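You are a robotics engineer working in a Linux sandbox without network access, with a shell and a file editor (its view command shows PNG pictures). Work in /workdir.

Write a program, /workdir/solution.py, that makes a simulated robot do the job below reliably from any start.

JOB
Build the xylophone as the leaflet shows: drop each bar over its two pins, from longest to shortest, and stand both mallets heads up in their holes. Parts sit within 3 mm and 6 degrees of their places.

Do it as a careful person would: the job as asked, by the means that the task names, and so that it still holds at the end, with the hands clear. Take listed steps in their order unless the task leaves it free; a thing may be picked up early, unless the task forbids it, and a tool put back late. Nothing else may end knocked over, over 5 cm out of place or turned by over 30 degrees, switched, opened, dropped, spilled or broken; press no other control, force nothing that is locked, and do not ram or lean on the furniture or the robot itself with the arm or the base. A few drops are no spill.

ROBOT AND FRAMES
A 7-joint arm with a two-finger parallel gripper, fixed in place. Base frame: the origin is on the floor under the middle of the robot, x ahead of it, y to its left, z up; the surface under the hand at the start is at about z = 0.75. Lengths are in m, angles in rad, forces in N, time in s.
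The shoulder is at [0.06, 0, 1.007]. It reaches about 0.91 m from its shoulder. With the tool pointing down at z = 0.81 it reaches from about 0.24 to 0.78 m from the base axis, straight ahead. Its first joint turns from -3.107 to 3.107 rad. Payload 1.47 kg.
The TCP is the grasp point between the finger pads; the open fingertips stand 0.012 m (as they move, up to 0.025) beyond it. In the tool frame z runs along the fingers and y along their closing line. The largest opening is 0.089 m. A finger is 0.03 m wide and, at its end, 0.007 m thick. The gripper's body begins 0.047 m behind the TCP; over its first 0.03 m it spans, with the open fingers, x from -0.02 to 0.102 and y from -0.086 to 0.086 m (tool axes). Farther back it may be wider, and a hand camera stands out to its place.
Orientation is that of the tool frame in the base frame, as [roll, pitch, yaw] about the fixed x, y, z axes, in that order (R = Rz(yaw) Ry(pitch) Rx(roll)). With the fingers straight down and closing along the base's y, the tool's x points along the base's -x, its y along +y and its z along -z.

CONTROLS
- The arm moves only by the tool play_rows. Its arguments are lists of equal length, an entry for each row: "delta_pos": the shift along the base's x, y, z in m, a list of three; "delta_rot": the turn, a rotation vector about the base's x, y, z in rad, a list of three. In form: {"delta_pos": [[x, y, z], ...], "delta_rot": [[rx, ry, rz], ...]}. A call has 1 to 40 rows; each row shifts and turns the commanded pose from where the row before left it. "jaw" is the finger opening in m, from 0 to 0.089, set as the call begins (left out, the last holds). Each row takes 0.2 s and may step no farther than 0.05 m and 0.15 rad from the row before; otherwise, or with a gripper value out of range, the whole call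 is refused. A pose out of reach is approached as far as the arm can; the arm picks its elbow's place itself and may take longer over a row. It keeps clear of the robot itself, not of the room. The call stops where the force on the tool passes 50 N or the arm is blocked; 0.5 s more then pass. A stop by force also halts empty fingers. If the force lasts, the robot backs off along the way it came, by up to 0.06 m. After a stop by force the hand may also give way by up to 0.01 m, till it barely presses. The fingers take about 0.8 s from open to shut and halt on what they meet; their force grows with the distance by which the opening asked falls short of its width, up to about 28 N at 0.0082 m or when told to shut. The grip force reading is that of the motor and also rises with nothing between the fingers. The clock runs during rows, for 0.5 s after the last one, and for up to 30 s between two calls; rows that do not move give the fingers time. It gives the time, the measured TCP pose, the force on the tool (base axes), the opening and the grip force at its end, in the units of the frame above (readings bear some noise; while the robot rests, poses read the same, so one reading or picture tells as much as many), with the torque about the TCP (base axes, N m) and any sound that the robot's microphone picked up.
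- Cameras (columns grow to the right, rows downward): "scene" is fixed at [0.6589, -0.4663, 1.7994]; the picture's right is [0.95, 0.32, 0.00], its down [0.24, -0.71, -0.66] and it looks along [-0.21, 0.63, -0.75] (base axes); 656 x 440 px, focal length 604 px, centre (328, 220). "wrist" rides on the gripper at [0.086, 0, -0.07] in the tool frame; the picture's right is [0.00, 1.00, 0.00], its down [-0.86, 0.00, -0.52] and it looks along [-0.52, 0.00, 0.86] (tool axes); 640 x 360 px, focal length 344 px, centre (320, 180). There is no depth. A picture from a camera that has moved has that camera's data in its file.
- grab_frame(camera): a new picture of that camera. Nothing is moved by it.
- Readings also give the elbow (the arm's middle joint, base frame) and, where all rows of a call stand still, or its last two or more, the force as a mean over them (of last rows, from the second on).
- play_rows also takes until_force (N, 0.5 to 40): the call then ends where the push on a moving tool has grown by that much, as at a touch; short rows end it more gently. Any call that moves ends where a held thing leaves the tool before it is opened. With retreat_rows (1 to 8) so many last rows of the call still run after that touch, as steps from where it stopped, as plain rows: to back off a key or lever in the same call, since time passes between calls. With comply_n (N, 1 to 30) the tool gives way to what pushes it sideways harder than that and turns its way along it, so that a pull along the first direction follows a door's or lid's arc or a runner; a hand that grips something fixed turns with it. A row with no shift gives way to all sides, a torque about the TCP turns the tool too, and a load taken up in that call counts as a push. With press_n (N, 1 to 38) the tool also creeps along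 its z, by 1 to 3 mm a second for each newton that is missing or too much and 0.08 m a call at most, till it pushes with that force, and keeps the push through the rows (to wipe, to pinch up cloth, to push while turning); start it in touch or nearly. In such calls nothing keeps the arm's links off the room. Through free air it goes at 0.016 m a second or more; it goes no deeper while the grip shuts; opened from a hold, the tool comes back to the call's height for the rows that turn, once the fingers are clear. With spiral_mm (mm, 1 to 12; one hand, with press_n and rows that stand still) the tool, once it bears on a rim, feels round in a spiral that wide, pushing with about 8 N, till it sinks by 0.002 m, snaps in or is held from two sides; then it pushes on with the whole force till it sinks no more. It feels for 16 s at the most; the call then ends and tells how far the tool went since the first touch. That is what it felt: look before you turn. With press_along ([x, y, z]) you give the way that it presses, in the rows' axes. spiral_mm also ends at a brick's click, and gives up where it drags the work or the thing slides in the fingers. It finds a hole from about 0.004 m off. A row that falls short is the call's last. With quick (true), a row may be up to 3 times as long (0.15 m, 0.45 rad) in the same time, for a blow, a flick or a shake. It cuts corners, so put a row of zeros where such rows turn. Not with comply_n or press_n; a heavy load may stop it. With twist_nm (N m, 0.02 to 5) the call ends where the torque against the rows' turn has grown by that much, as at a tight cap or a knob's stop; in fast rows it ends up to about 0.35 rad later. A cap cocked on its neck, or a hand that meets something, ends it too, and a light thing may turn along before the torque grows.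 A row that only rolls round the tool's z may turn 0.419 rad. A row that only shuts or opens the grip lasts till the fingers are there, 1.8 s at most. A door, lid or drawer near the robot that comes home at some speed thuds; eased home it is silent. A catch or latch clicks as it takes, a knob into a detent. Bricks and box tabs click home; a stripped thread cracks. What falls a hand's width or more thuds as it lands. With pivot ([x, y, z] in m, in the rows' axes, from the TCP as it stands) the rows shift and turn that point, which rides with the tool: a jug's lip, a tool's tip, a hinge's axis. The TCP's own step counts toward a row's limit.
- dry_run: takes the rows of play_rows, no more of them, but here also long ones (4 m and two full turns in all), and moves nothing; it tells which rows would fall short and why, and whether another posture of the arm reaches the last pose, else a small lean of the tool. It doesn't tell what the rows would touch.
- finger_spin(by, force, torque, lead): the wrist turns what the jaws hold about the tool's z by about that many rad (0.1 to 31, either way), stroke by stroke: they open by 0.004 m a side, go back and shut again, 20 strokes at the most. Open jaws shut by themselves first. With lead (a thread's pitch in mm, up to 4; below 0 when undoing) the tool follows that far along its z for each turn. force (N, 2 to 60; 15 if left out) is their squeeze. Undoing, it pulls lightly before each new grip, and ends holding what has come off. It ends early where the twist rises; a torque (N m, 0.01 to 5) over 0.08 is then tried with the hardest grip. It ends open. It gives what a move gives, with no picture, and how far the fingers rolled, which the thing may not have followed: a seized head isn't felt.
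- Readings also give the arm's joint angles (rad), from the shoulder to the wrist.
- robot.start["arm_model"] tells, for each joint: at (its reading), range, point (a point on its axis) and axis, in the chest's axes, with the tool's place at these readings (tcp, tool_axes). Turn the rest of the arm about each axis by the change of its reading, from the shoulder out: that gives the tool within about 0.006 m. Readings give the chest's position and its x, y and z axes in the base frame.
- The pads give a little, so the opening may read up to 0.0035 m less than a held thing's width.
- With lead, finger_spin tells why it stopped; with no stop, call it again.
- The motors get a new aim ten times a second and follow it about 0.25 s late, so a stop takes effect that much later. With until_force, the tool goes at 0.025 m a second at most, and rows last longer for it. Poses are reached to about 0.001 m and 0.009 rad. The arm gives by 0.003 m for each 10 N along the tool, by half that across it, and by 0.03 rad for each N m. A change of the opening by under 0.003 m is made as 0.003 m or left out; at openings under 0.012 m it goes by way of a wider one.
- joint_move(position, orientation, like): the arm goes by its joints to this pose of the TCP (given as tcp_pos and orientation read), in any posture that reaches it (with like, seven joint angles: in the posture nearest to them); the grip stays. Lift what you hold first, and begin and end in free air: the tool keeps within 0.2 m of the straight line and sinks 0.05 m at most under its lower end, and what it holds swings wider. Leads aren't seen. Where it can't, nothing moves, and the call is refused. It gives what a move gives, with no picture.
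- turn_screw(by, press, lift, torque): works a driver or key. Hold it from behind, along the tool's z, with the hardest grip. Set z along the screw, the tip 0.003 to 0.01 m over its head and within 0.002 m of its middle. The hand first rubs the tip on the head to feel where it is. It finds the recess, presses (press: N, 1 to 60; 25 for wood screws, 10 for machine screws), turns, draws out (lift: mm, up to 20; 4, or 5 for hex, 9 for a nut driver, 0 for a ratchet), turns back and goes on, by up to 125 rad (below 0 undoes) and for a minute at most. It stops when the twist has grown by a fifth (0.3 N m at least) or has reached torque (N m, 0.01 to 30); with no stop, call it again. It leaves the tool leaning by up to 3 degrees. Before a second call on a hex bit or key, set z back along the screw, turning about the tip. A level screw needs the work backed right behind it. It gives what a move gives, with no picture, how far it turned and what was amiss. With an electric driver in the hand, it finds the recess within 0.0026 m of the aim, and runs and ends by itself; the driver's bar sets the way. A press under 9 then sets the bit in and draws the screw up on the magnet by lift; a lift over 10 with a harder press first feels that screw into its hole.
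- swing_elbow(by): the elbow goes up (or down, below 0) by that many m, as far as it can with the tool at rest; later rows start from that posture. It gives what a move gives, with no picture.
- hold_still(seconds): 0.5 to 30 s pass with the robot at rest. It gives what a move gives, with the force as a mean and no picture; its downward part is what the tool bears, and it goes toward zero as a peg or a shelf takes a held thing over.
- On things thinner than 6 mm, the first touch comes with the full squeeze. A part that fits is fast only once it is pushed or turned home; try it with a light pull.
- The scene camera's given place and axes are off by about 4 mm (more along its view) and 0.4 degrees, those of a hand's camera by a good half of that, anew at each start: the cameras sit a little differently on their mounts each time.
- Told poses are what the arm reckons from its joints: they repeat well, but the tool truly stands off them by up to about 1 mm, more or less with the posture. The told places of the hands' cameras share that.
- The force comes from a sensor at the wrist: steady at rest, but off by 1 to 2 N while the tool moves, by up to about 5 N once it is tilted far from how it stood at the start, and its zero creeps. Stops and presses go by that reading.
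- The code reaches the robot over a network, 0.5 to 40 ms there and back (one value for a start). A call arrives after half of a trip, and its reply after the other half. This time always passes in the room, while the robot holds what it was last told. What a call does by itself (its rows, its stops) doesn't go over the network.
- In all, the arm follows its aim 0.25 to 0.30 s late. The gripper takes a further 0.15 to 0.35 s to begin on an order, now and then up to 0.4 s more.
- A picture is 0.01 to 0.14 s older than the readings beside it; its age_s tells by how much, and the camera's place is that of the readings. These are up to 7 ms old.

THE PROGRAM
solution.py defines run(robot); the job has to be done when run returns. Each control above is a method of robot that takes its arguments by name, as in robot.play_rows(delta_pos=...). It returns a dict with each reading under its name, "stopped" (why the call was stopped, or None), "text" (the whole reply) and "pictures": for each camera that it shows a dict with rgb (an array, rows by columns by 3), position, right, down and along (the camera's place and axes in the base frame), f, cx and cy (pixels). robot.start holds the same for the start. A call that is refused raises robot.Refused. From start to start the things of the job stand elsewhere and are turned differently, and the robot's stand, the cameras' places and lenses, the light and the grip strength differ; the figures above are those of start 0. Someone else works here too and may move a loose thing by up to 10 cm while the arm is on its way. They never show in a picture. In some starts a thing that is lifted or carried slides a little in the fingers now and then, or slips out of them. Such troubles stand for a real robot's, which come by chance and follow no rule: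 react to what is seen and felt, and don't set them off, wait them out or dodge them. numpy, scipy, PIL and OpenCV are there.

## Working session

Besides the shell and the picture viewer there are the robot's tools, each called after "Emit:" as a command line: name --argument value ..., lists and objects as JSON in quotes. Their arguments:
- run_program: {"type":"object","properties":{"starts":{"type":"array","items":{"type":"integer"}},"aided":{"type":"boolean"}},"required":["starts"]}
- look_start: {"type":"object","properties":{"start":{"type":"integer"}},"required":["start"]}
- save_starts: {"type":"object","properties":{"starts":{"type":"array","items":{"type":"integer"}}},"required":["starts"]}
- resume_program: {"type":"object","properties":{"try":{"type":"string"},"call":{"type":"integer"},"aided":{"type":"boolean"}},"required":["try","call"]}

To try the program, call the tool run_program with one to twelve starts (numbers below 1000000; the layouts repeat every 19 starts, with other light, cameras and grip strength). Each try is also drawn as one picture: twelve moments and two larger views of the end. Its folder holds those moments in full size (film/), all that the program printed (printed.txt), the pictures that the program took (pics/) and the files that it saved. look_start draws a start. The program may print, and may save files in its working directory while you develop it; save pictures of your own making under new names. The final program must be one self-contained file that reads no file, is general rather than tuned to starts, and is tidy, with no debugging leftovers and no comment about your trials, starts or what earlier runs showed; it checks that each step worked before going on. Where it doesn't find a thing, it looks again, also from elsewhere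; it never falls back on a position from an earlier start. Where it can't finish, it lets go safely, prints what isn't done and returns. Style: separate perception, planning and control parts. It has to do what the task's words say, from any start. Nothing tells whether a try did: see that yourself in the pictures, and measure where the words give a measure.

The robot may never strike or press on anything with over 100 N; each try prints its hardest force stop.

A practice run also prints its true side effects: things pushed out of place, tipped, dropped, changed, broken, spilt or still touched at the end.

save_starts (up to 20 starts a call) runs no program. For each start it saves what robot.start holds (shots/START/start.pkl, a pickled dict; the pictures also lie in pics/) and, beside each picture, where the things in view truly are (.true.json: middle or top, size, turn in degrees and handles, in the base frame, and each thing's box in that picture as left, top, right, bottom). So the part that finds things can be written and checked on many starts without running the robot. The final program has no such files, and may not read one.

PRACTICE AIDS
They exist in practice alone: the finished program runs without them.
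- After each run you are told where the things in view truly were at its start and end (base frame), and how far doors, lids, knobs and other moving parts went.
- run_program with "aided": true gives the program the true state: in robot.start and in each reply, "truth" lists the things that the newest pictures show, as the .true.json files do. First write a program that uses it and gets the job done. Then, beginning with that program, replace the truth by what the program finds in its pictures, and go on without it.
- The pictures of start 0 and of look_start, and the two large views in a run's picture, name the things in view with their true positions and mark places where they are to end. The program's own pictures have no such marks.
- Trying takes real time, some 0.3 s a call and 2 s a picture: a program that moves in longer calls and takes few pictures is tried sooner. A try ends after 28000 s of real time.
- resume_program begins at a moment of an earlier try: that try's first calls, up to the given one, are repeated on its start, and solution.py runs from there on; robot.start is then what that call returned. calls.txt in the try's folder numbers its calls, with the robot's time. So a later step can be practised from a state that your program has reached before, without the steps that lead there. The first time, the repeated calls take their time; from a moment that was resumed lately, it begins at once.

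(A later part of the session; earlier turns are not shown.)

Emit:
run_program --starts '[30012,30013,30014,30015,30016,30017,30018,30019,40014,40015,40016,40017]'

```text
start 30012: the program ran to its end; ended at 575 s after 352 calls; force stops 0; side effects: none; picture: runs/023_start30012/film.png
truly, at the start (base frame, m): xylophone frame middle [0.362, 0.475, 0.782], turned 91.0 degrees; red bar middle [0.131, 0.703, 0.771], turned -43.0 degrees; orange bar middle [0.569, 0.277, 0.771], turned -45.0 degrees; yellow bar middle [0.053, 0.775, 0.771], turned -43.0 degrees; green bar middle [0.651, 0.168, 0.765], turned 166.0 degrees; teal bar middle [0.154, 0.648, 0.771], turned 135.0 degrees; blue bar middle [0.532, 0.314, 0.771], turned -45.0 degrees; purple bar middle [0.092, 0.739, 0.771], turned -43.0 degrees; pink bar middle [0.606, 0.239, 0.771], turned -45.0 degrees; mallet middle [0.026, 0.633, 0.774], turned 47.0 degrees; mallet middle [0.499, 0.174, 0.774], turned 45.0 degrees
truly, at the end (base frame, m): xylophone frame middle [0.362, 0.475, 0.782], turned 91.0 degrees; red bar middle [0.364, 0.315, 0.801], turned -89.0 degrees; orange bar middle [0.365, 0.355, 0.801], turned -89.0 degrees; yellow bar middle [0.363, 0.394, 0.801], turned -90.0 degrees; green bar middle [0.362, 0.435, 0.801], turned 90.0 degrees; teal bar middle [0.362, 0.475, 0.801], turned 90.0 degrees; blue bar middle [0.362, 0.514, 0.801], turned -89.0 degrees; purple bar middle [0.361, 0.555, 0.801], turned -89.0 degrees; pink bar middle [0.361, 0.596, 0.801], turned -90.0 degrees; mallet middle [0.386, 0.65, 0.847], turned 172.0 degrees; mallet middle [0.335, 0.649, 0.847], turned 172.0 degrees; xylophone leaflet middle [0.721, 0.736, 0.883], turned -33.0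 degrees; orange t-shirt middle [0.294, 0.886, 0.784], its own corners (two of the hem, then the upper outer ends) [[0.347, 0.946, 0.751], [0.306, 0.887, 0.751], [0.189, 0.915, 0.751], [0.375, 0.881, 0.751]], the middle of its top edge [0.229, 0.838, 0.76], 17% lying open
truly, parts that move: synthesizer tune knob turns from 0 (shut) to 270 (open) degrees: 135 at the start, 135 to 135 on the way, 135 at the end; synthesizer speed knob turns from 0 (shut) to 270 (open) degrees: 135 at the start, 135 to 135 on the way, 135 at the end
finding the frame: done
red bar: done
orange bar: done
yellow bar: done
green bar: done
teal bar: done
blue bar: done
purple bar: done
pink bar: done
mallet 1: done
mallet 2: done
looking it over: done
setting the mallets upright: done
The xylophone is built.

start 30013: the program ran to its end; ended at 550 s after 344 calls; force stops 0; side effects: none; picture: runs/023_start30013/film.png
truly, at the start (base frame, m): xylophone frame middle [0.336, 0.419, 0.782], turned -47.0 degrees; red bar middle [0.09, 0.593, 0.771], turned -43.0 degrees; orange bar middle [0.534, 0.171, 0.771], turned -45.0 degrees; yellow bar middle [0.013, 0.665, 0.771], turned -43.0 degrees; green bar middle [0.634, 0.074, 0.767], turned -13.0 degrees; teal bar middle [0.129, 0.556, 0.771], turned -43.0 degrees; blue bar middle [0.496, 0.208, 0.771], turned -45.0 degrees; purple bar middle [0.052, 0.629, 0.771], turned -43.0 degrees; pink bar middle [0.571, 0.133, 0.771], turned -45.0 degrees; mallet middle [-0.015, 0.524, 0.774], turned 47.0 degrees; mallet middle [0.464, 0.068, 0.774], turned 45.0 degrees; xylophone leaflet middle [0.608, 0.602, 0.883], turned -30.0 degrees
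truly, at the end (base frame, m): xylophone frame middle [0.336, 0.419, 0.782], turned -47.0 degrees; red bar middle [0.226, 0.536, 0.801], turned -47.0 degrees; orange bar middle [0.254, 0.506, 0.801], turned -47.0 degrees; yellow bar middle [0.281, 0.477, 0.801], turned -46.0 degrees; green bar middle [0.308, 0.448, 0.801], turned -47.0 degrees; teal bar middle [0.335, 0.419, 0.801], turned -47.0 degrees; blue bar middle [0.363, 0.389, 0.801], turned -47.0 degrees; purple bar middle [0.39, 0.36, 0.801], turned -47.0 degrees; pink bar middle [0.418, 0.331, 0.801], turned -48.0 degrees; mallet middle [0.436, 0.274, 0.847], turned -126.0 degrees; mallet middle [0.474, 0.31, 0.847], turned -85.0 degrees; bar board middle [0.533, 0.133, 0.762], turned -45.0 degrees; red plug middle [0.744, 0.121, 0.757], turned 135.0 degrees; red plug middle [0.774, 0.091, 0.757], turned 135.0 degrees
finding the frame: done
red bar: done
orange bar: done
yellow bar: done
green bar: done
teal bar: done
blue bar: done
purple bar: done
pink bar: done
mallet 2: done
mallet 1: done
looking it over: done
setting the mallets upright: done
The xylophone is built.

start 30014: the program ran to its end; ended at 626 s after 387 calls; force stops 0; side effects: none; picture: runs/023_start30014/film.png
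truly, at the start (base frame, m): xylophone frame middle [0.311, 0.467, 0.782], turned -158.0 degrees; red bar middle [0.114, 0.683, 0.771], turned -49.0 degrees; orange bar middle [0.534, 0.241, 0.771], turned -45.0 degrees; yellow bar middle [0.045, 0.763, 0.771], turned -49.0 degrees; green bar middle [0.66, 0.161, 0.756], turned -45.0 degrees; teal bar middle [0.148, 0.643, 0.771], turned -49.0 degrees; blue bar middle [0.558, 0.351, 0.764], turned -56.0 degrees; purple bar middle [0.079, 0.723, 0.771], turned -49.0 degrees; pink bar middle [0.571, 0.204, 0.771], turned -45.0 degrees; mallet middle [0.002, 0.625, 0.774], turned 41.0 degrees; mallet middle [0.464, 0.138, 0.774], turned 45.0 degrees; bar board middle [0.532, 0.203, 0.762], turned -45.0 degrees
truly, at the end (base frame, m): xylophone frame middle [0.311, 0.467, 0.782], turned -158.0 degrees; red bar middle [0.459, 0.527, 0.801], turned -158.0 degrees; orange bar middle [0.422, 0.513, 0.801], turned 21.0 degrees; yellow bar middle [0.385, 0.497, 0.801], turned 22.0 degrees; green bar middle [0.348, 0.483, 0.801], turned 22.0 degrees; teal bar middle [0.311, 0.466, 0.801], turned 23.0 degrees; blue bar middle [0.274, 0.452, 0.801], turned 22.0 degrees; purple bar middle [0.237, 0.436, 0.801], turned 22.0 degrees; pink bar middle [0.2, 0.422, 0.801], turned 22.0 degrees; mallet middle [0.159, 0.378, 0.847], turned -77.0 degrees; mallet middle [0.14, 0.426, 0.847], turned -167.0 degrees
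finding the frame: done
red bar: it slipped out of the fingers
red bar: done
orange bar: done
yellow bar: done
green bar: done
teal bar: done
blue bar: done
purple bar: done
pink bar: done
mallet 1: done
mallet 2: done
looking it over: done
setting the mallets upright: done
The xylophone is built.

start 30015: the program ran to its end; ended at 520 s after 331 calls; force stops 0; side effects: none; picture: runs/023_start30015/film.png
truly, at the start (base frame, m): xylophone frame middle [0.398, 0.396, 0.782], turned -49.0 degrees; red bar middle [0.181, 0.612, 0.771], turned -42.0 degrees; orange bar middle [0.607, 0.173, 0.771], turned -44.0 degrees; yellow bar middle [0.101, 0.683, 0.771], turned -42.0 degrees; green bar middle [0.706, 0.111, 0.771], turned 146.0 degrees; teal bar middle [0.22, 0.577, 0.771], turned -42.0 degrees; blue bar middle [0.569, 0.21, 0.771], turned -44.0 degrees; purple bar middle [0.141, 0.648, 0.771], turned -42.0 degrees; pink bar middle [0.645, 0.136, 0.771], turned -44.0 degrees; mallet middle [0.077, 0.541, 0.774], turned 48.0 degrees; mallet middle [0.539, 0.068, 0.774], turned 46.0 degrees; bar board middle [0.606, 0.134, 0.762], turned -44.0 degrees
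truly, at the end (base frame, m): xylophone frame middle [0.398, 0.396, 0.782], turned -49.0 degrees; red bar middle [0.293, 0.516, 0.801], turned -49.0 degrees; orange bar middle [0.319, 0.486, 0.801], turned -49.0 degrees; yellow bar middle [0.346, 0.455, 0.801], turned -49.0 degrees; green bar middle [0.372, 0.425, 0.801], turned 131.0 degrees; teal bar middle [0.397, 0.396, 0.801], turned -49.0 degrees; blue bar middle [0.425, 0.366, 0.801], turned -51.0 degrees; purple bar middle [0.45, 0.336, 0.801], turned -49.0 degrees; pink bar middle [0.477, 0.306, 0.801], turned -49.0 degrees; mallet middle [0.492, 0.247, 0.847], turned -130.0 degrees; mallet middle [0.532, 0.282, 0.847], turned -97.0 degrees; bar board middle [0.607, 0.135, 0.762], turned -44.0 degrees; red plug middle [0.815, 0.121, 0.757], turned 135.0 degrees
finding the frame: done
red bar: done
orange bar: done
yellow bar: done
green bar: done
teal bar: done
blue bar: done
purple bar: done
pink bar: done
mallet 2: done
mallet 1: done
looking it over: done
setting the mallets upright: done
The xylophone is built.

start 30016: the program ran to its end; ended at 558 s after 343 calls; force stops 0; side effects: none; picture: runs/023_start30016/film.png
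truly, at the start (base frame, m): xylophone frame middle [0.478, 0.352, 0.782], turned -44.0 degrees; red bar middle [0.241, 0.534, 0.771], turned -45.0 degrees; orange bar middle [0.693, 0.126, 0.771], turned -42.0 degrees; yellow bar middle [0.167, 0.608, 0.771], turned -45.0 degrees; green bar middle [0.796, 0.052, 0.77], turned -66.0 degrees; teal bar middle [0.279, 0.496, 0.771], turned -45.0 degrees; blue bar middle [0.654, 0.162, 0.771], turned -42.0 degrees; purple bar middle [0.204, 0.571, 0.771], turned -45.0 degrees; pink bar middle [0.732, 0.091, 0.771], turned -42.0 degrees; mallet middle [0.134, 0.468, 0.774], turned 45.0 degrees; mallet middle [0.628, 0.02, 0.774], turned 48.0 degrees; bar board middle [0.693, 0.088, 0.762], turned -42.0 degrees
truly, at the end (base frame, m): xylophone frame middle [0.478, 0.352, 0.782], turned -44.0 degrees; red bar middle [0.363, 0.464, 0.801], turned -44.0 degrees; orange bar middle [0.392, 0.436, 0.801], turned -45.0 degrees; yellow bar middle [0.421, 0.408, 0.801], turned -44.0 degrees; green bar middle [0.449, 0.38, 0.801], turned -44.0 degrees; teal bar middle [0.478, 0.352, 0.801], turned -43.0 degrees; blue bar middle [0.506, 0.324, 0.801], turned -44.0 degrees; purple bar middle [0.535, 0.297, 0.801], turned -43.0 degrees; pink bar middle [0.563, 0.268, 0.801], turned -43.0 degrees; mallet middle [0.584, 0.213, 0.847], turned -132.0 degrees; mallet middle [0.621, 0.25, 0.847], turned -102.0 degrees; bar board middle [0.693, 0.088, 0.762], turned -42.0 degrees; red plug middle [0.886, 0.05, 0.757], turned 135.0 degrees
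finding the frame: done
red bar: done
orange bar: done
yellow bar: done
green bar: done
teal bar: done
blue bar: done
purple bar: done
pink bar: done
mallet 2: done
mallet 1: done
looking it over: done
setting the mallets upright: done
The xylophone is built.

start 30017: the program ran to its end; ended at 571 s after 354 calls; force stops 0; side effects: none; picture: runs/023_start30017/film.png
truly, at the start (base frame, m): xylophone frame middle [0.375, 0.289, 0.782], turned 175.0 degrees; red bar middle [0.179, 0.533, 0.771], turned -50.0 degrees; orange bar middle [0.608, 0.11, 0.771], turned -41.0 degrees; yellow bar middle [0.111, 0.614, 0.771], turned -50.0 degrees; green bar middle [0.688, 0.04, 0.771], turned -41.0 degrees; teal bar middle [0.212, 0.492, 0.771], turned -50.0 degrees; blue bar middle [0.568, 0.145, 0.771], turned -41.0 degrees; purple bar middle [0.145, 0.574, 0.771], turned -50.0 degrees; pink bar middle [0.648, 0.075, 0.771], turned -41.0 degrees; mallet middle [0.066, 0.477, 0.774], turned 40.0 degrees; mallet middle [0.545, 0.003, 0.774], turned 49.0 degrees; bar board middle [0.609, 0.072, 0.762], turned -41.0 degrees
truly, at the end (base frame, m): xylophone frame middle [0.375, 0.29, 0.782], turned 175.0 degrees; red bar middle [0.535, 0.277, 0.801], turned -5.0 degrees; orange bar middle [0.495, 0.28, 0.801], turned -3.0 degrees; yellow bar middle [0.455, 0.283, 0.801], turned -4.0 degrees; green bar middle [0.415, 0.286, 0.801], turned -5.0 degrees; teal bar middle [0.374, 0.29, 0.801], turned -5.0 degrees; blue bar middle [0.335, 0.293, 0.801], turned -5.0 degrees; purple bar middle [0.295, 0.296, 0.801], turned -5.0 degrees; pink bar middle [0.256, 0.299, 0.801], turned -3.0 degrees; mallet middle [0.2, 0.278, 0.847],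 turned -64.0 degrees; mallet middle [0.203, 0.33, 0.847], turned 177.0 degrees; bar board middle [0.14, 0.536, 0.762], turned -50.0 degrees
finding the frame: done
red bar: done
orange bar: done
yellow bar: done
green bar: done
teal bar: done
blue bar: done
purple bar: done
pink bar: done
mallet 1: done
mallet 2: done
looking it over: done
setting the mallets upright: done
The xylophone is built.

start 30018: the program ran to its end; ended at 551 s after 342 calls; force stops 0; side effects: none; picture: runs/023_start30018/film.png
truly, at the start (base frame, m): xylophone frame middle [0.495, 0.436, 0.782], turned -51.0 degrees; red bar middle [0.277, 0.64, 0.771], turned -45.0 degrees; orange bar middle [0.703, 0.212, 0.771], turned -45.0 degrees; yellow bar middle [0.202, 0.715, 0.771], turned -45.0 degrees; green bar middle [0.831, 0.147, 0.77], turned 105.0 degrees; teal bar middle [0.314, 0.602, 0.771], turned -45.0 degrees; blue bar middle [0.665, 0.249, 0.771], turned -45.0 degrees; purple bar middle [0.239, 0.677, 0.771], turned -45.0 degrees; pink bar middle [0.741, 0.174, 0.771], turned -45.0 degrees; mallet middle [0.169, 0.574, 0.774], turned 45.0 degrees; mallet middle [0.634, 0.108, 0.774], turned 45.0 degrees; bar board middle [0.702, 0.173, 0.762], turned -45.0 degrees
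truly, at the end (base frame, m): xylophone frame middle [0.495, 0.436, 0.782], turned -51.0 degrees; red bar middle [0.394, 0.56, 0.801], turned -51.0 degrees; orange bar middle [0.42, 0.53, 0.801], turned -51.0 degrees; yellow bar middle [0.445, 0.499, 0.801], turned -51.0 degrees; green bar middle [0.47, 0.467, 0.801], turned 128.0 degrees; teal bar middle [0.495, 0.436, 0.801], turned -51.0 degrees; blue bar middle [0.519, 0.405, 0.801], turned -51.0 degrees; purple bar middle [0.545, 0.373, 0.801], turned -52.0 degrees; pink bar middle [0.57, 0.341, 0.801], turned -51.0 degrees; mallet middle [0.584, 0.284, 0.847], turned -131.0 degrees; mallet middle [0.624, 0.317, 0.847], turned -100.0 degrees; bar board middle [0.702, 0.173, 0.762], turned -45.0 degrees; red plug middle [0.914, 0.163, 0.757], turned 135.0 degrees
truly, parts that move: synthesizer tune knob turns from 0 (shut) to 270 (open) degrees: 135 at the start, 135 to 135 on the way, 135 at the end
finding the frame: done
red bar: done
orange bar: done
yellow bar: done
green bar: done
teal bar: done
blue bar: done
purple bar: done
pink bar: done
mallet 2: done
mallet 1: done
looking it over: done
setting the mallets upright: done
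The xylophone is built.

start 30019: the program ran to its end; ended at 599 s after 381 calls; force stops 0; side effects: none; picture: runs/023_start30019/film.png
truly, at the start (base frame, m): xylophone frame middle [0.298, 0.3, 0.782], turned -25.0 degrees; red bar middle [0.135, 0.569, 0.771], turned -45.0 degrees; orange bar middle [0.589, 0.157, 0.771], turned -48.0 degrees; yellow bar middle [0.06, 0.644, 0.771], turned -45.0 degrees; green bar middle [0.66, 0.078, 0.771], turned -48.0 degrees; teal bar middle [0.173, 0.531, 0.771], turned -45.0 degrees; blue bar middle [0.553, 0.196, 0.771], turned -48.0 degrees; purple bar middle [0.098, 0.606, 0.771], turned -45.0 degrees; pink bar middle [0.624, 0.117, 0.771], turned -48.0 degrees; mallet middle [0.028, 0.503, 0.774], turned 45.0 degrees; mallet middle [0.514, 0.057, 0.774], turned 42.0 degrees; bar board middle [0.586, 0.118, 0.762], turned -48.0 degrees
truly, at the end (base frame, m): xylophone frame middle [0.298, 0.3, 0.782], turned -25.0 degrees; red bar middle [0.154, 0.369, 0.801], turned -25.0 degrees; orange bar middle [0.191, 0.351, 0.801], turned -25.0 degrees; yellow bar middle [0.226, 0.334, 0.801], turned -25.0 degrees; green bar middle [0.262, 0.317, 0.801], turned -26.0 degrees; teal bar middle [0.299, 0.299, 0.801], turned -26.0 degrees; blue bar middle [0.334, 0.282, 0.801], turned -26.0 degrees; purple bar middle [0.371, 0.266, 0.801], turned -25.0 degrees; pink bar middle [0.407, 0.249, 0.801], turned -24.0 degrees; mallet middle [0.444, 0.202, 0.847], turned -114.0 degrees; mallet middle [0.467, 0.249, 0.847], turned -94.0 degrees; bar board middle [0.586, 0.119, 0.762], turned -48.0 degrees; red plug middle [0.78, 0.085, 0.757], turned 135.0 degrees
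finding the frame: done
red bar: done
orange bar: done
yellow bar: done
green bar: done
teal bar: done
blue bar: done
purple bar: it slipped out of the fingers
purple bar: it slipped out of the fingers
purple bar: done
pink bar: done
mallet 2: done
mallet 1: done
looking it over: done
setting the mallets upright: done
The xylophone is built.

start 40014: the program ran to its end; ended at 525 s after 331 calls; force stops 0; side effects: none; picture: runs/023_start40014/film.png
truly, at the start (base frame, m): xylophone frame middle [0.311, 0.376, 0.782], turned -72.0 degrees; red bar middle [0.151, 0.646, 0.771], turned -49.0 degrees; orange bar middle [0.569, 0.206, 0.771], turned -45.0 degrees; yellow bar middle [0.081, 0.726, 0.771], turned -49.0 degrees; green bar middle [0.644, 0.131, 0.771], turned -45.0 degrees; teal bar middle [0.186, 0.606, 0.771], turned -49.0 degrees; blue bar middle [0.532, 0.244, 0.771], turned -45.0 degrees; purple bar middle [0.116, 0.686, 0.771], turned -49.0 degrees; pink bar middle [0.606, 0.169, 0.771], turned -45.0 degrees; mallet middle [0.039, 0.587, 0.774], turned 41.0 degrees; mallet middle [0.499, 0.103, 0.774], turned 45.0 degrees
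truly, at the end (base frame, m): xylophone frame middle [0.311, 0.376, 0.782], turned -72.0 degrees; red bar middle [0.262, 0.528, 0.801], turned -72.0 degrees; orange bar middle [0.274, 0.49, 0.801], turned -71.0 degrees; yellow bar middle [0.286, 0.453, 0.801], turned -73.0 degrees; green bar middle [0.299, 0.415, 0.801], turned -72.0 degrees; teal bar middle [0.311, 0.376, 0.801], turned -72.0 degrees; blue bar middle [0.323, 0.338, 0.801], turned -71.0 degrees; purple bar middle [0.336, 0.3, 0.801], turned -72.0 degrees; pink bar middle [0.348, 0.262, 0.801], turned -72.0 degrees; mallet middle [0.341, 0.203, 0.847], turned 169.0 degrees; mallet middle [0.389, 0.218, 0.847], turned -91.0 degrees; bar board middle [0.568, 0.168, 0.762], turned -45.0 degrees
finding the frame: done
red bar: done
orange bar: done
yellow bar: done
green bar: done
teal bar: done
blue bar: done
purple bar: done
pink bar: done
mallet 2: done
mallet 1: done
looking it over: done
setting the mallets upright: done
The xylophone is built.

start 40015: the program ran to its end; ended at 590 s after 365 calls; force stops 0; side effects: none; picture: runs/023_start40015/film.png
truly, at the start (base frame, m): xylophone frame middle [0.372, 0.37, 0.782], turned -57.0 degrees; red bar middle [0.171, 0.604, 0.771], turned -45.0 degrees; orange bar middle [0.604, 0.171, 0.771], turned -45.0 degrees; yellow bar middle [0.096, 0.679, 0.771], turned -45.0 degrees; green bar middle [0.754, 0.133, 0.764], turned -12.0 degrees; teal bar middle [0.208, 0.567, 0.771], turned -45.0 degrees; blue bar middle [0.567, 0.208, 0.771], turned -45.0 degrees; purple bar middle [0.133, 0.642, 0.771], turned -45.0 degrees; pink bar middle [0.642, 0.133, 0.771], turned -45.0 degrees; mallet middle [0.063, 0.539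, 0.774], turned 45.0 degrees; mallet middle [0.534, 0.068, 0.774], turned 45.0 degrees
truly, at the end (base frame, m): xylophone frame middle [0.372, 0.37, 0.782], turned -57.0 degrees; red bar middle [0.284, 0.503, 0.801], turned -57.0 degrees; orange bar middle [0.306, 0.47, 0.801], turned -56.0 degrees; yellow bar middle [0.329, 0.436, 0.801], turned 123.0 degrees; green bar middle [0.349, 0.402, 0.801], turned -56.0 degrees; teal bar middle [0.372, 0.37, 0.801], turned -57.0 degrees; blue bar middle [0.394, 0.336, 0.801], turned -56.0 degrees; purple bar middle [0.416, 0.303, 0.801], turned -56.0 degrees; pink bar middle [0.438, 0.269, 0.801], turned -56.0 degrees; mallet middle [0.446, 0.21, 0.847], turned -135.0 degrees; mallet middle [0.49, 0.239, 0.847], turned -95.0 degrees; bar board middle [0.603, 0.132, 0.762], turned -45.0 degrees
finding the frame: done
red bar: done
orange bar: done
yellow bar: it slipped out of the fingers
yellow bar: done
green bar: done
teal bar: done
blue bar: done
purple bar: done
pink bar: done
mallet 2: done
mallet 1: done
looking it over: done
setting the mallets upright: done
The xylophone is built.

start 40016: the program ran to its end; ended at 605 s after 385 calls; force stops 0; side effects: none; picture: runs/023_start40016/film.png
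truly, at the start (base frame, m): xylophone frame middle [0.381, 0.32, 0.782], turned -68.0 degrees; red bar middle [0.171, 0.534, 0.771], turned -45.0 degrees; orange bar middle [0.614, 0.115, 0.771], turned -48.0 degrees; yellow bar middle [0.096, 0.608, 0.771], turned -45.0 degrees; green bar middle [0.729, 0.04, 0.767], turned -26.0 degrees; teal bar middle [0.208, 0.496, 0.771], turned -45.0 degrees; blue bar middle [0.579, 0.155, 0.771], turned -48.0 degrees; purple bar middle [0.133, 0.571, 0.771], turned -45.0 degrees; pink bar middle [0.649, 0.075, 0.771], turned -48.0 degrees; mallet middle [0.063, 0.468, 0.774], turned 45.0 degrees; mallet middle [0.538, 0.016, 0.774], turned 42.0 degrees; bar board middle [0.61, 0.076, 0.762], turned -48.0 degrees
truly, at the end (base frame, m): xylophone frame middle [0.381, 0.32, 0.782], turned -68.0 degrees; red bar middle [0.321, 0.468, 0.801], turned -67.0 degrees; orange bar middle [0.337, 0.431, 0.801], turned -68.0 degrees; yellow bar middle [0.351, 0.394, 0.801], turned -69.0 degrees; green bar middle [0.366, 0.356, 0.801], turned -68.0 degrees; teal bar middle [0.381, 0.319, 0.801], turned -68.0 degrees; blue bar middle [0.396, 0.283, 0.801], turned -69.0 degrees; purple bar middle [0.411, 0.246, 0.801], turned -68.0 degrees; pink bar middle [0.426, 0.208, 0.801], turned -67.0 degrees; mallet middle [0.422, 0.149, 0.847], turned 162.0 degrees; mallet middle [0.47, 0.168, 0.847], turned -107.0 degrees; bar board middle [0.61, 0.076, 0.762], turned -48.0 degrees
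finding the frame: done
red bar: done
orange bar: done
yellow bar: done
green bar: it sits askew in the fingers
green bar: done
teal bar: done
blue bar: done
purple bar: done
pink bar: done
mallet 2: done
mallet 1: done
looking it over: done
setting the mallets upright: done
The xylophone is built.

start 40017: the program ran to its end; ended at 683 s after 397 calls; force stops 0; side effects: none; picture: runs/023_start40017/film.png
truly, at the start (base frame, m): xylophone frame middle [0.055, 0.46, 0.782], turned 88.0 degrees; red bar middle [-0.252, 0.451, 0.771], turned -2.0 degrees; orange bar middle [0.336, 0.437, 0.771], turned 15.0 degrees; yellow bar middle [-0.358, 0.455, 0.771], turned -2.0 degrees; green bar middle [0.438, 0.464, 0.771], turned 15.0 degrees; teal bar middle [-0.199, 0.449, 0.771], turned -2.0 degrees; blue bar middle [0.284, 0.423, 0.771], turned 15.0 degrees; purple bar middle [-0.305, 0.453, 0.771], turned -2.0 degrees; pink bar middle [0.387, 0.45, 0.771], turned 15.0 degrees; mallet middle [-0.286, 0.33, 0.774], turned 88.0 degrees; mallet middle [0.39, 0.324, 0.774], turned 105.0 degrees; bar board middle [0.369, 0.416, 0.762], turned 15.0 degrees
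truly, at the end (base frame, m): xylophone frame middle [0.055, 0.46, 0.782], turned 87.0 degrees; red bar middle [0.047, 0.301, 0.801], turned -93.0 degrees; orange bar middle [0.049, 0.34, 0.801], turned 87.0 degrees; yellow bar middle [0.051, 0.381, 0.801], turned 87.0 degrees; green bar middle [0.053, 0.42, 0.801], turned 87.0 degrees; teal bar middle [0.055, 0.461, 0.801], turned 87.0 degrees; blue bar middle [0.058, 0.5, 0.801], turned 87.0 degrees; purple bar middle [0.059, 0.539, 0.801], turned 88.0 degrees; pink bar middle [0.06, 0.58, 0.801], turned 88.0 degrees; mallet middle [0.089, 0.632, 0.847], turned -48.0 degrees; mallet middle [0.036, 0.636, 0.847], turned -31.0 degrees; xylophone leaflet middle [0.1, 0.856, 0.883], turned -1.0 degrees; bar board middle [0.369, 0.416, 0.762], turned 15.0 degrees
finding the frame: done
red bar: it slipped out of the fingers
red bar: done
orange bar: done
yellow bar: done
green bar: done
teal bar: done
blue bar: done
purple bar: done
pink bar: done
mallet 2: done
mallet 1: done
looking it over: done
setting the mallets upright: done
The xylophone is built.
```

```bash
cd /workdir && sed -n 420,900p solution.py
```

```text
        return found

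    def match(self, terms, size, turns, apart, count, full_circle=True):
        """The best (score, pose) of a pattern, which is given as (map, region, weight) terms.

        A region tells from x and y in the pattern's axes what belongs to it; the score is
        the weighted sum of the maps' means over their regions.
        """
        span = self.cell * np.arange(-int(size / self.cell), int(size / self.cell) + 1)
        east, north = np.meshgrid(span, span)
        maps = {id(values): values for values, _, _ in terms}
        best, best_yaw = np.zeros((2,) + self.valid.shape, np.float32)
        for yaw in np.arange(turns) * (2 * np.pi if full_circle else np.pi) / turns:
            x, y = east * np.cos(yaw) + north * np.sin(yaw), north * np.cos(yaw) - east * np.sin(yaw)
            kernels = dict.fromkeys(maps, 0)
            for values, region, weight in terms:
                inside = region(x, y)
                kernels[id(values)] += weight * inside / max(1, inside.sum())
            score = sum(cv2.filter2D(maps[key], -1, np.float32(kernels[key])) for key in maps)
            best_yaw[score > best] = yaw
            best = np.maximum(best, score)
        return [(best[row, column], Pose(turn(best_yaw[row, column] * Z), self.point((column, row))))
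                for column, row in self.peaks(best, apart, count)]

    def masked(self, values, unseen=0.0):
        return np.where(self.valid, values, unseen).astype(np.float32)

    def lightness(self):
        light = np.log(self.image[..., :2].mean(-1) + 30)
        return self.masked(light, np.median(light))


def hue_and_saturation(colours):
    hsv = cv2.cvtColor(np.float32(colours).reshape(-1, 1, 3) / 255, cv2.COLOR_RGB2HSV)
    hsv = hsv.reshape(np.shape(colours))
    return hsv[..., 0], hsv[..., 1]


def hue_gap(hue, other):
    return np.abs((hue - other + 180) % 360 - 180)


def ramp(values, low, high):
    return np.clip((values - low) / (high - low), 0, 1)


def warmth(colours):
    return (colours[..., 0] - colours[..., 2]) / (colours.sum(-1) + 30)


def triangulate(views, points):
    """Where the sight lines through the points meet, and by how much they miss it."""
    across = [np.eye(3) - np.outer(way, way)
              for way in (unit(point - view.camera.t) for view, point in zip(views, points))]
    meeting = np.linalg.solve(sum(across), sum(a @ view.camera.t for a, view in zip(across, views)))
    return meeting, max(np.linalg.norm(a @ (meeting - view.camera.t)) for a, view in zip(across, views))


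# ---- fitting a model's outline to the edges in pictures ----

EdgeMatch = namedtuple("EdgeMatch", "point normal miss found part")
EDGE_CONTRAST = 5.0        # grey levels a pixel
EDGE_NOISE = 1.5           # pixels; it allows for errors that neighbouring samples share


def match_edges(view, model, pose, reach):
    """For each visible outline sample, how many pixels off the nearest clear edge lies."""
    edges = model.edges(pose.local(view.camera.t))
    shown = view.shows(pose.place(edges.point), [box.at(pose) for box in model.screens])
    local, along, brighter, part = (column[shown] for column in edges)
    if not shown.any():
        return EdgeMatch(local, np.zeros((0, 2)), np.zeros(0), np.zeros(0, bool), part)
    pixels = view.project(pose.place(local))
    run = unit(view.project(pose.place(local + 1e-4 * along)) - pixels)
    normal = run[:, ::-1] * (1, -1)
    sign = np.sign(((view.project(pose.place(local + 1e-4 * brighter)) - pixels) * normal).sum(1))

    steps = np.arange(-reach - 1, reach + 1.1, 0.5)
    line = pixels[:, None] + steps[:, None] * normal[:, None]
    profile = np.mean([view.colours(line + k * run[:, None]) for k in (-1, 0, 1)], axis=0)
    slope = profile[:, 2:] - profile[:, :-2]
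    strength = np.linalg.norm(slope, axis=2) / np.sqrt(3)
    strength[slope[..., 0] * sign[:, None] < 0] = 0
    before, here, after = strength[:, :-2], strength[:, 1:-1], strength[:, 2:]
    peak = (here > before) & (here >= after) & (here > EDGE_CONTRAST)
    merit = peak * np.sqrt(here) * np.exp(-(steps[2:-2] / reach) ** 2)
    best = np.arange(len(pixels)), merit.argmax(1)
    fine = 0.25 * (after[best] - before[best]) / np.maximum(2 * here[best] - before[best] - after[best], 1e-6)
    return EdgeMatch(local, normal, steps[2:-2][best[1]] + np.clip(fine, -0.25, 0.25), peak[best], part)


def edge_equations(view, model, pose, reach):
    """Weighted linear equations for a step of the pose (6 unknowns) and of the camera (6 more)."""
    match = match_edges(view, model, pose, reach)
    seen = view.camera.local(pose.place(match.point))
    pull = view.focal / seen[:, 2:] * np.c_[match.normal, -(match.normal * seen[:, :2]).sum(1) / seen[:, 2]]
    pull_local = pull @ view.camera.R.T @ pose.R
    rows = np.c_[pull_local, np.cross(match.point, pull_local), -pull, -np.cross(seen, pull), match.miss]
    weight = match.found / np.sqrt(1 + (match.miss / (0.3 * reach)) ** 2) / EDGE_NOISE
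    return rows * weight[:, None]


def fit_pose(model, pose, views, spread, reaches=(6, 4, 3, 2, 2), anchor=None):
    """The pose whose outline fits the views; it is drawn to the anchor within `spread`."""
    anchor, prior = anchor or pose, np.diag(1 / np.asarray(spread))
    for reach in reaches:
        rows = np.vstack([edge_equations(view, model, pose, reach) for view in views])
        step = np.linalg.lstsq(np.vstack([rows[:, :6], prior]),
                               np.r_[rows[:, 12], prior @ pose.offset(anchor)], rcond=None)[0]
        pose = pose.nudged(step)
    return pose


def support(model, pose, views, tolerance=1.0):
    """For each part in view, and for "all", the share of its outline that lies on an edge."""
    matches = [match_edges(view, model, pose, 2) for view in views]
    good = np.concatenate([match.found & (np.abs(match.miss) < tolerance) for match in matches])
    part = np.concatenate([match.part for match in matches])
    shares = {name: good[part == name].mean() for name in set(part) if (part == name).sum() >= 6}
    return {**shares, "all": good.sum() / max(len(good), 30)}


def merit(model, pose, views, tolerance):
    """The support with each part counted alike."""
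    return np.mean(list(support(model, pose, views, tolerance).values()))


# ---- the frame ----

ON_TABLE = (0.02, 0.02, 0.0006, 0.002, 0.002, 0.1)


def level(pose):
    """The same place and heading, flat on the table."""
    return Pose(turn(heading(pose.R[:, 0]) * Z), (pose.t[0], pose.t[1], TABLE_Z))


def frame_guesses(view, centre, radius, filled):
    """Poses at which warm wood, grey felt and the seated bars' colours lie as on the frame."""
    top = TopView(view, TABLE_Z + FRAME.BLOCK[3] + (0.006 if filled else 0), 0.003, centre, radius)
    hue, saturation = hue_and_saturation(top.image)
    wood = top.masked(ramp(warmth(top.image), 0.04, 0.16) * (hue_gap(hue, 38) < 24), 0.4)
    light = top.lightness()
    seated = [slot for slot in filled if slot.model is not MALLET]
    covered = max((slot.pose.t[0] + 0.016 for slot in seated), default=FRAME.PLATE[1])

    def off_rail(x, y):
        return np.abs(y) - np.interp(x, (-0.2, 0.2), [FRAME.rail(1, end)[1] for end in (-0.2, 0.2)])

    def bare(x):
        return (x > covered) & (x < FRAME.BLOCK[0])

    def on(x, y, part, margin=0.0):
        return (x > part[0] - margin) & (x < part[1] + margin) & (np.abs(y) < part[2] + margin)

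    def socket(x, y):
        return np.hypot(x - FRAME.SOCKET_X, np.abs(y) - FRAME.SOCKET_Y) < SOCKET.RADIUS

    def around(x, y):
        body = (on(x, y, FRAME.BLOCK, 0.004) | on(x, y, FRAME.PLATE, 0.004)
                | (np.abs(x) < 0.19) & (off_rail(x, y) < 0.01))
        return (np.abs(x) < 0.22) & (np.abs(y) < 0.09) & ~body & ~on(x, y, (FRAME.PLATE[1], covered, 0.09))

    def felt(x, y):
        return bare(x) & (np.abs(off_rail(x, y)) < 0.004)

    def under(slot):
        return lambda x, y: (np.abs(x - slot.pose.t[0]) < Bar.WIDTH / 2) & (np.abs(y) < slot.model.length / 2)

    share = 1 - len(seated) / len(BARS)
    terms = [(wood, lambda x, y: bare(x) & (off_rail(x, y) < -0.008), share),
             (wood, felt, -0.7 * share), (light, felt, -0.6 * share),
             (wood, lambda x, y: on(x, y, FRAME.BLOCK), 0.4),
             (light, lambda x, y: on(x, y, FRAME.BLOCK), 1.0 + 0.6 * share), (light, socket, -1.0),
             (light, lambda x, y: on(x, y, FRAME.PLATE), 0.6),
             (wood, around, -0.7), (light, around, -0.6)]
    for wave in (np.cos, np.sin):
        tint = top.masked(wave(np.radians(hue)) * ramp(saturation, 0.15, 0.4))
        terms += [(tint, under(slot), 0.35 * wave(np.radians(slot.model.hue))) for slot in seated]
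    return [level(pose) for _, pose in top.match(terms, 0.24, 120, 0.02, 6)]


def fit_frame(guess, views, reaches=(8, 6, 4, 3, 2, 2)):
    return fit_pose(FRAME, guess, views, ON_TABLE, reaches, anchor=level(guess))


def frame_near(frame, view):
    """The frame's pose as one view alone shows it, within a camera's error of where it is expected."""
    shifts = np.arange(-0.016, 0.017, 0.002)
    steps = (np.r_[x, y, 0, 0, 0, 0] for x, y in itertools.product(shifts, shifts))
    return search_pose(FRAME, frame, [view], steps, (0.02, 0.02, 0.004, 0.005, 0.005, 0.01))[0]


def fit_mount(frame, errors, views):
    """The frame's pose, the wrist camera's error on its mount, and how well they fit each view.

    The first of the errors is the mount's. The others are each view's own, of which a little
    may remain, as the arm stands a little off its readings.
    """
    for reach, slack in ((8, 0.1), (6, 0.1), (4, 0.1), (3, 0.5), (2, 1), (2, 1), (2, 1)):
        spread = np.r_[0.02, 0.02, 0.0002, 0.001, 0.001, 0.1, [0.003] * 3, [0.004] * 3,
                       slack * np.tile([0.0004] * 3 + [0.0015] * 3, len(views))]
        wanted = np.concatenate([frame.offset(level(frame))] + [error.offset(Pose()) for error in errors])
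        blocks = [np.c_[np.diag(1 / spread), wanted / spread]]
        for view, own_error, own in zip(views, errors[1:], np.eye(len(views))):
            view.camera = view.told @ errors[0] @ own_error
            rows = edge_equations(view, FRAME, frame, reach)
            blocks.append(np.c_[rows[:, :12], np.kron(own, rows[:, 6:12]), rows[:, 12]])
        rows = np.vstack(blocks)
        steps = np.linalg.lstsq(rows[:, :-1], rows[:, -1], rcond=None)[0].reshape(-1, 6)
        frame, *errors = (pose.nudged(step) for pose, step in zip([frame] + errors, steps))
    return frame, errors[0], [support(FRAME, frame, [view], 0.7)["all"] for view in views]


def calibrate_mount(frame, views):
    """The best fit: the first begins with each view fitted alone, the others by jumps from the best so far."""
    own_errors = [view.told.inverse() @ frame @ frame_near(frame, view).inverse() @ view.told for view in views]
    best = fit_mount(frame, [Pose()] + own_errors, views)
    for jump in np.random.default_rng(0).normal(size=(16, 6)) * (0.001, 0.001, 0.003, 0.002, 0.002, 0.002):
        fit = fit_mount(best[0], [best[1].nudged(jump)] + [Pose()] * len(views), views)
        best = max(best, fit, key=lambda candidate: sum(candidate[2]))
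    return best


def follow_frame(frame, view):
    """The frame's pose as a near view shows it, or None if it no longer stands there."""
    spread = (0.0015, 0.0015, 0.0006, 0.002, 0.002, 0.006)
    fits = [fit_pose(FRAME, frame, [view], spread, reaches, anchor=level(frame))
            for reaches in ((2, 2, 2), (6, 4, 3, 2, 2), (16, 12, 8, 6, 4, 3, 2, 2))]
    best = max(fits, key=lambda pose: merit(FRAME, pose, [view], 1.0))
    shares = support(FRAME, best, [view])
    return best if shares["all"] > 0.45 and shares.get("pin", 1) > 0.3 else None


# ---- bars ----

LYING_Z = TABLE_Z + 0.024       # about the height of things that lie on their boards
LOOSE = (0.01, 0.01, 0.01, 0.5, 0.3, 0.3)


def hue_error(colours, bar):
    """How far the colours are off the bar's hue; a channel at full scale may truly be brighter."""
    colours = np.asarray(colours)[..., None, :]
    gains = np.where(colours > 248, list(itertools.product((1, 1.2), repeat=3)), 1)
    return hue_gap(hue_and_saturation(colours * gains)[0], bar.hue).min(-1)


def bar_guesses(view, bar, centre, radius):
    """Poses of strips with this bar's colour and size, the best first."""
    top = TopView(view, LYING_Z, 0.004, centre, radius)
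    slack = 14 if hue_gap(bar.hue, 35) < 15 else bar.hue_slack      # orange and yellow are close to wood
    like = top.masked(ramp(hue_error(top.image, bar), slack, slack / 3) * ramp(np.ptp(top.image, axis=-1), 15, 90))

    def within(x, y, margin):
        return (np.abs(x) < bar.length / 2 + margin) & (np.abs(y) < bar.WIDTH / 2 + margin)

    terms = [(like, lambda x, y: within(x, y, -0.002), 1.0),
             (like, lambda x, y: within(x, y, 0.03) & ~within(x, y, 0.012), -1.5)]
    return [pose for score, pose in top.match(terms, 0.115, 24, 0.07, 3, full_circle=False) if score > 0.12]


Hole = namedtuple("Hole", "point surround clarity")


def find_holes(view, centre, radius):
    """Small spots that differ from a plain surround which is coloured or washed out by the light."""
    top = TopView(view, centre[2], 0.001, centre, radius)
    smooth = cv2.GaussianBlur(top.image, None, 1.2)
    ring = np.array([np.roll(smooth, (round(7 * np.sin(a)), round(7 * np.cos(a))), (0, 1))
                     for a in np.arange(8) * np.pi / 4])
    surround = ring.mean(0)
    contrast = np.linalg.norm(smooth - surround, axis=-1)
    unevenness = np.linalg.norm(ring - surround, axis=-1).max(0)
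    score = top.masked((contrast - unevenness - 8) / (np.linalg.norm(surround, axis=-1) + 40) - 0.05)
    painted = (hue_and_saturation(surround)[1] > 0.06) | (surround.max(-1) > 235)
    holes = []
    for column, row in top.peaks(score * painted, 0.008, 40):
        rows, columns = np.mgrid[row - 5:row + 6, column - 5:column + 6].clip(0, len(score) - 1)
        weight = np.linalg.norm(smooth[rows, columns] - surround[row, column], axis=-1)
        weight = ramp(weight / weight.max(), 0.35, 0.6)
        middle = np.average(columns, weights=weight), np.average(rows, weights=weight)
        holes.append(Hole(top.point(middle), surround[row, column], score[row, column]))
    return holes


def hole_pairs(view, holes, bar):
    """The pairs of holes that may be this bar's. Clear holes in a plain strip of its colour come first."""
    mine = [hole for hole in holes if hue_error(hole.surround, bar) < bar.hue_slack]
    pairs = []
    for first, second in itertools.combinations(mine, 2):
        stretch = np.linalg.norm(second.point - first.point) / (2 * bar.node)
        line = first.point + np.r_[-0.22, np.linspace(0.15, 0.85, 9), 1.22][:, None] * (second.point - first.point)
        if not 0.75 < stretch < 1.45 or view.shows(line).sum() < 6:
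            continue
        colours = view.colours(view.project(line[view.shows(line)]))
        errors = np.sort(hue_error(colours, bar)) / bar.hue_slack
        mottle = np.abs(colours - np.median(colours, axis=0)).mean() / colours.mean()
        if errors[-3] < 1:
            cost = (errors.mean() + abs(stretch - 1) / 0.15 + 2 * ramp(mottle, 0.02, 0.15)
                    + 2 * ramp(min(first.clarity, second.clarity), 0.2, 0))
            pairs.append((cost, np.array([first.point, second.point])))
    return [pair for _, pair in sorted(pairs, key=lambda scored: scored[0])[:3]]


def pose_from_holes(pair):
    return Pose(axes_along(pair[1] - pair[0]), pair.mean(0))


def fit_bar(bar, guess, views):
    """The bar's pose and its support; of the guess, only the line of the holes counts."""
    rolled = [guess.nudged(np.r_[0, 0, 0, roll, 0, 0]) for roll in np.radians(np.arange(-54, 55, 6))]
    rolled.sort(key=lambda pose: -support(bar, pose, views, 1.6)["all"])
    fits = [fit_pose(bar, pose, views, LOOSE, (3, 3, 2, 2)) for pose in [guess] + rolled[:2]]
    return max(((pose, support(bar, pose, views)) for pose in fits), key=lambda fit: fit[1]["all"])


def bars_from_two_views(views, centre, bars):
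    """The poses of those of the bars that both views show."""
    holes = [find_holes(view, centre, 0.22) for view in views]
    poses = {bar: bar_from_two_views(bar, views, holes) for bar in bars}
    return {bar: pose for bar, pose in poses.items() if pose is not None}


def bar_from_two_views(bar, views, holes):
    """The bar's pose, or None unless both views show it at the same place and in its true size."""
    best, best_support = None, 0.55
    for first, second in itertools.product(*(hole_pairs(v, h, bar) for v, h in zip(views, holes))):
        if (first[1] - first[0]) @ (second[1] - second[0]) < 0:
            second = second[::-1]
        points, misses = zip(*(triangulate(views, seen) for seen in zip(first, second)))
        if max(misses) < 0.0015 and abs(np.linalg.norm(points[1] - points[0]) - 2 * bar.node) < 0.002:
            pose, shares = fit_bar(bar, pose_from_holes(np.array(points)), views)
            if shares["all"] > best_support and shares.get("end", 1) > 0.4 and pose.tilt < 0.95:
                best, best_support = pose, shares["all"]
    if best and best.t[2] < TABLE_Z + bar.THICKNESS + 0.0025 and best.tilt < 0.2:     # flat on the table
        return Pose(axes_along(best.R[:, 0]), best.t)
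    return best


def roam(model, start, views):
    """Seeks a bar's outline round a rough pose, by jumps at random; gives the best pose and its support."""
    random, centre = np.random.default_rng(0), model.solids[0].pose.t
    fits = [(start, {"all": 0.0})]
    while len(fits) < 16 and fits[0][1]["all"] < 0.95:
        steps = random.normal(size=(40, 6)) * (0.004, 0.004, 0.008, 0.4, 0.25, 0.06)
        steps[:, :3] += centre - turn(steps[:, 3:]) @ centre
        fits.append(search_pose(model, fits[0][0] if len(fits) % 4 else start, views, steps, LOOSE))
        fits.sort(key=lambda fit: -fit[1]["all"])
    return fits[0]


def bar_by_outline(views, centre, bar, obstacles):
    """A bar whose holes don't both show, as it stands on edge or is partly covered; or None."""
    for pair in itertools.product(*(bar_guesses(view, bar, centre, 0.15)[:2] for view in views)):
        middle, miss = triangulate(views, [pose.t for pose in pair])
        if miss > 0.006 or not -0.02 < middle[2] - TABLE_Z < 0.1:
            continue
        for model in (BarOnEdge(bar), bar):
            pose, shares = roam(model, Pose(pair[0].R, middle + model.THICKNESS / 2 * Z), views)
            colours = [view.colours(view.project(core(model, pose))) for view in views]
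            coloured = np.median(hue_error(colours, bar)) < bar.hue_slack
            if (shares["all"] > 0.86 and shares.get("end", 0) > 0.6 and pose.R[2, 2] > 0.58
                    and coloured and is_free(model, pose, obstacles)):
                return Part(model, pose)
    return None


# ---- mallets ----

ROUND = (0.01, 0.01, 0.01, 1e-4, 0.3, 0.3)


def mallet_guesses(view, centre, radius, cell):
    """Poses of pale sticks with a dark ball at one end, the best first."""
    top = TopView(view, centre[2], cell, centre, radius)
    light = top.lightness()
    hue, saturation = hue_and_saturation(top.image)
    wood = top.masked((hue_gap(hue, 42) < 22) * ramp(saturation, 0.08, 0.2) * ramp(saturation, 0.75, 0.6)
                      * ramp(top.image[..., 0], 70, 120))
    black = top.masked(ramp(top.image.max(-1), 150, 60) * ramp(warmth(top.image), 0.09, 0.03))
    middle = MALLET.LENGTH / 2

    def beside(x, y, side, near, far):
        return (x < middle - 0.004) & (x > middle - MALLET.SHAFT) & (side * y >= near) & (side * y < far)

    def head(x, y):
        return np.hypot(x - middle - MALLET.HEAD[0], y) < 0.009

    def shaft(x, y):
        return beside(x, y, 1, -0.0035, 0.0035)

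    def past_tip(x, y):
        return (np.abs(x - middle - 0.009) < 0.005) & (np.abs(y) < 0.004)

    terms = [(light, shaft, 1.6), (light, head, -0.4), (light, past_tip, -0.2),
             (wood, shaft, 0.6), (wood, head, -0.3), (black, head, 0.6), (black, shaft, -0.6)]
    for side in (-1, 1):
        flank = lambda x, y, side=side: beside(x, y, side, 0.008, 0.016)
        terms += [(light, flank, -0.5), (wood, flank, -0.2)]
    return [pose.nudged(np.r_[middle, 0, 0, 0, 0, 0])
            for score, pose in top.match(terms, 0.105, 120, 0.025, 6) if score > 0.9]


def mallet_fits(pose, views):
    """Whether the views show a mallet's outline there, with a black head that stands out from its surround."""
    def colours(points):
        return np.vstack([view.colours(view.project(points)) for view in views])

    out = ring_edges("head", 0 * X, 1.0, span=2.4, count=12).point @ axes_along(-pose.R[:, 0]).T
    head, surround = (colours(pose.place(MALLET.HEAD) + radius * out) for radius in (0.008, 0.017))
    shaft = colours(pose.place(np.linspace(-0.01 * X, -0.13 * X, 9)))
    distinct = (warmth(surround) - warmth(head) > 0.035) | (surround.sum(-1) > 1.3 * head.sum(-1))
    shares = support(MALLET, pose, views, 2.0)
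    return (shares.get("shaft", 0) > 0.62 and shares.get("head", 0) > 0.33 and shares.get("tip", 0) > 0.5
            and distinct.mean() > 0.7 and np.median(head.sum(-1)) < 0.45 * np.median(shaft.sum(-1)))


def mallets_in(view, centre, radius):
    """The mallets that a wrist view shows at about the centre's height."""
    fits = [fit_pose(MALLET, guess, [view], (0.01, 0.01, 0.003, 1e-4, 0.04, 0.3), (7, 5, 4, 3, 2, 2))
            for guess in mallet_guesses(view, centre, radius, 0.002)]
    return [pose for pose in fits if mallet_fits(pose, [view])]


def mallet_from_two_views(views, centre, obstacles):
    """A lying mallet, or None unless both views show it at the same place."""
    for pair in itertools.product(*(mallets_in(view, centre, 0.2) for view in views)):
        (tip, head), misses = zip(*(triangulate(views, [pose.place(point) for pose in pair])
                                    for point in (0 * X, MALLET.HEAD)))
        if max(misses) < 0.003 and abs(np.linalg.norm(tip - head) + MALLET.HEAD[0]) < 0.008:
            pose = fit_pose(MALLET, Pose(axes_along(tip - head), tip), views, ROUND, (4, 3, 2, 2))
            if mallet_fits(pose, views) and abs(pose.R[2, 0]) < 0.8 and is_free(MALLET, pose, obstacles):
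                return Part(MALLET, pose)
    return None


def leads(view, model, centre):
    """The places at which one view seems to show a loose part, the likeliest first."""
    if model is MALLET:
        return [pose.place(MALLET.MIDDLE) for pose in mallets_in(view, centre, 0.3)[:2]]
    pairs = [pair.mean(0) for pair in hole_pairs(view, find_holes(view, centre, 0.3), model)][:2]
    strips = [pose.t for pose in bar_guesses(view, model, centre, 0.3)[:1]]
    return pairs + [strip for strip in strips if all(np.linalg.norm(strip - pair) > 0.03 for pair in pairs)]


# ---- what the hand holds, and what lies near where it is expected ----

def search_pose(model, expected, views, steps, spread):
    """Fits from the best few of the poses that the steps lead to; gives the pose and its support."""
    starts = sorted((expected.nudged(step) for step in steps), key=lambda pose: -merit(model, pose, views, 2.0))
    fits = [fit_pose(model, pose, views, spread, (6, 4, 3, 2, 2)) for pose in starts[:6]]
    best = max(fits, key=lambda pose: merit(model, pose, views, 0.8))
    return best, support(model, best, views)


def pad_slides(pivot, along, across, tilts):
    """The steps by which a thing may have slid and swung between the pads."""
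    for x, z, pitch in itertools.product(along, across, tilts):
        yield np.r_[np.array([x, 0, z]) + pivot - turn(pitch * Y) @ pivot, 0, pitch, 0]


def held_bar(bar, expected, view, tool):
    """The pose of the bar between the fingers, or None."""
    def sure(shares):
        return shares.get("hole", 0) > 0.55 and shares.get("side", 0) > 0.55

    spread = (0.004, 0.002, 0.002, 0.01, 0.06, 0.03)
    pose = fit_pose(bar, expected, [view], spread, (8, 6, 4, 3, 2, 2))
    if sure(support(bar, pose, [view])):
        return pose
    steps = pad_slides(expected.local(tool.place(0.02 * Z)), np.arange(-0.024, 0.025, 0.002),
                       (-0.005, -0.0025, 0, 0.0025), np.arange(-0.36, 0.37, 0.06))
    pose, shares = search_pose(bar, expected, [view], steps, spread)
    return pose if sure(shares) else None


def held_mallet(expected, view, tool):
    """The pose of the mallet between the fingers, or None."""
    def sure(shares):
        return shares.get("tip", 0) > 0.5 and shares.get("shaft", 0) > 0.5
```

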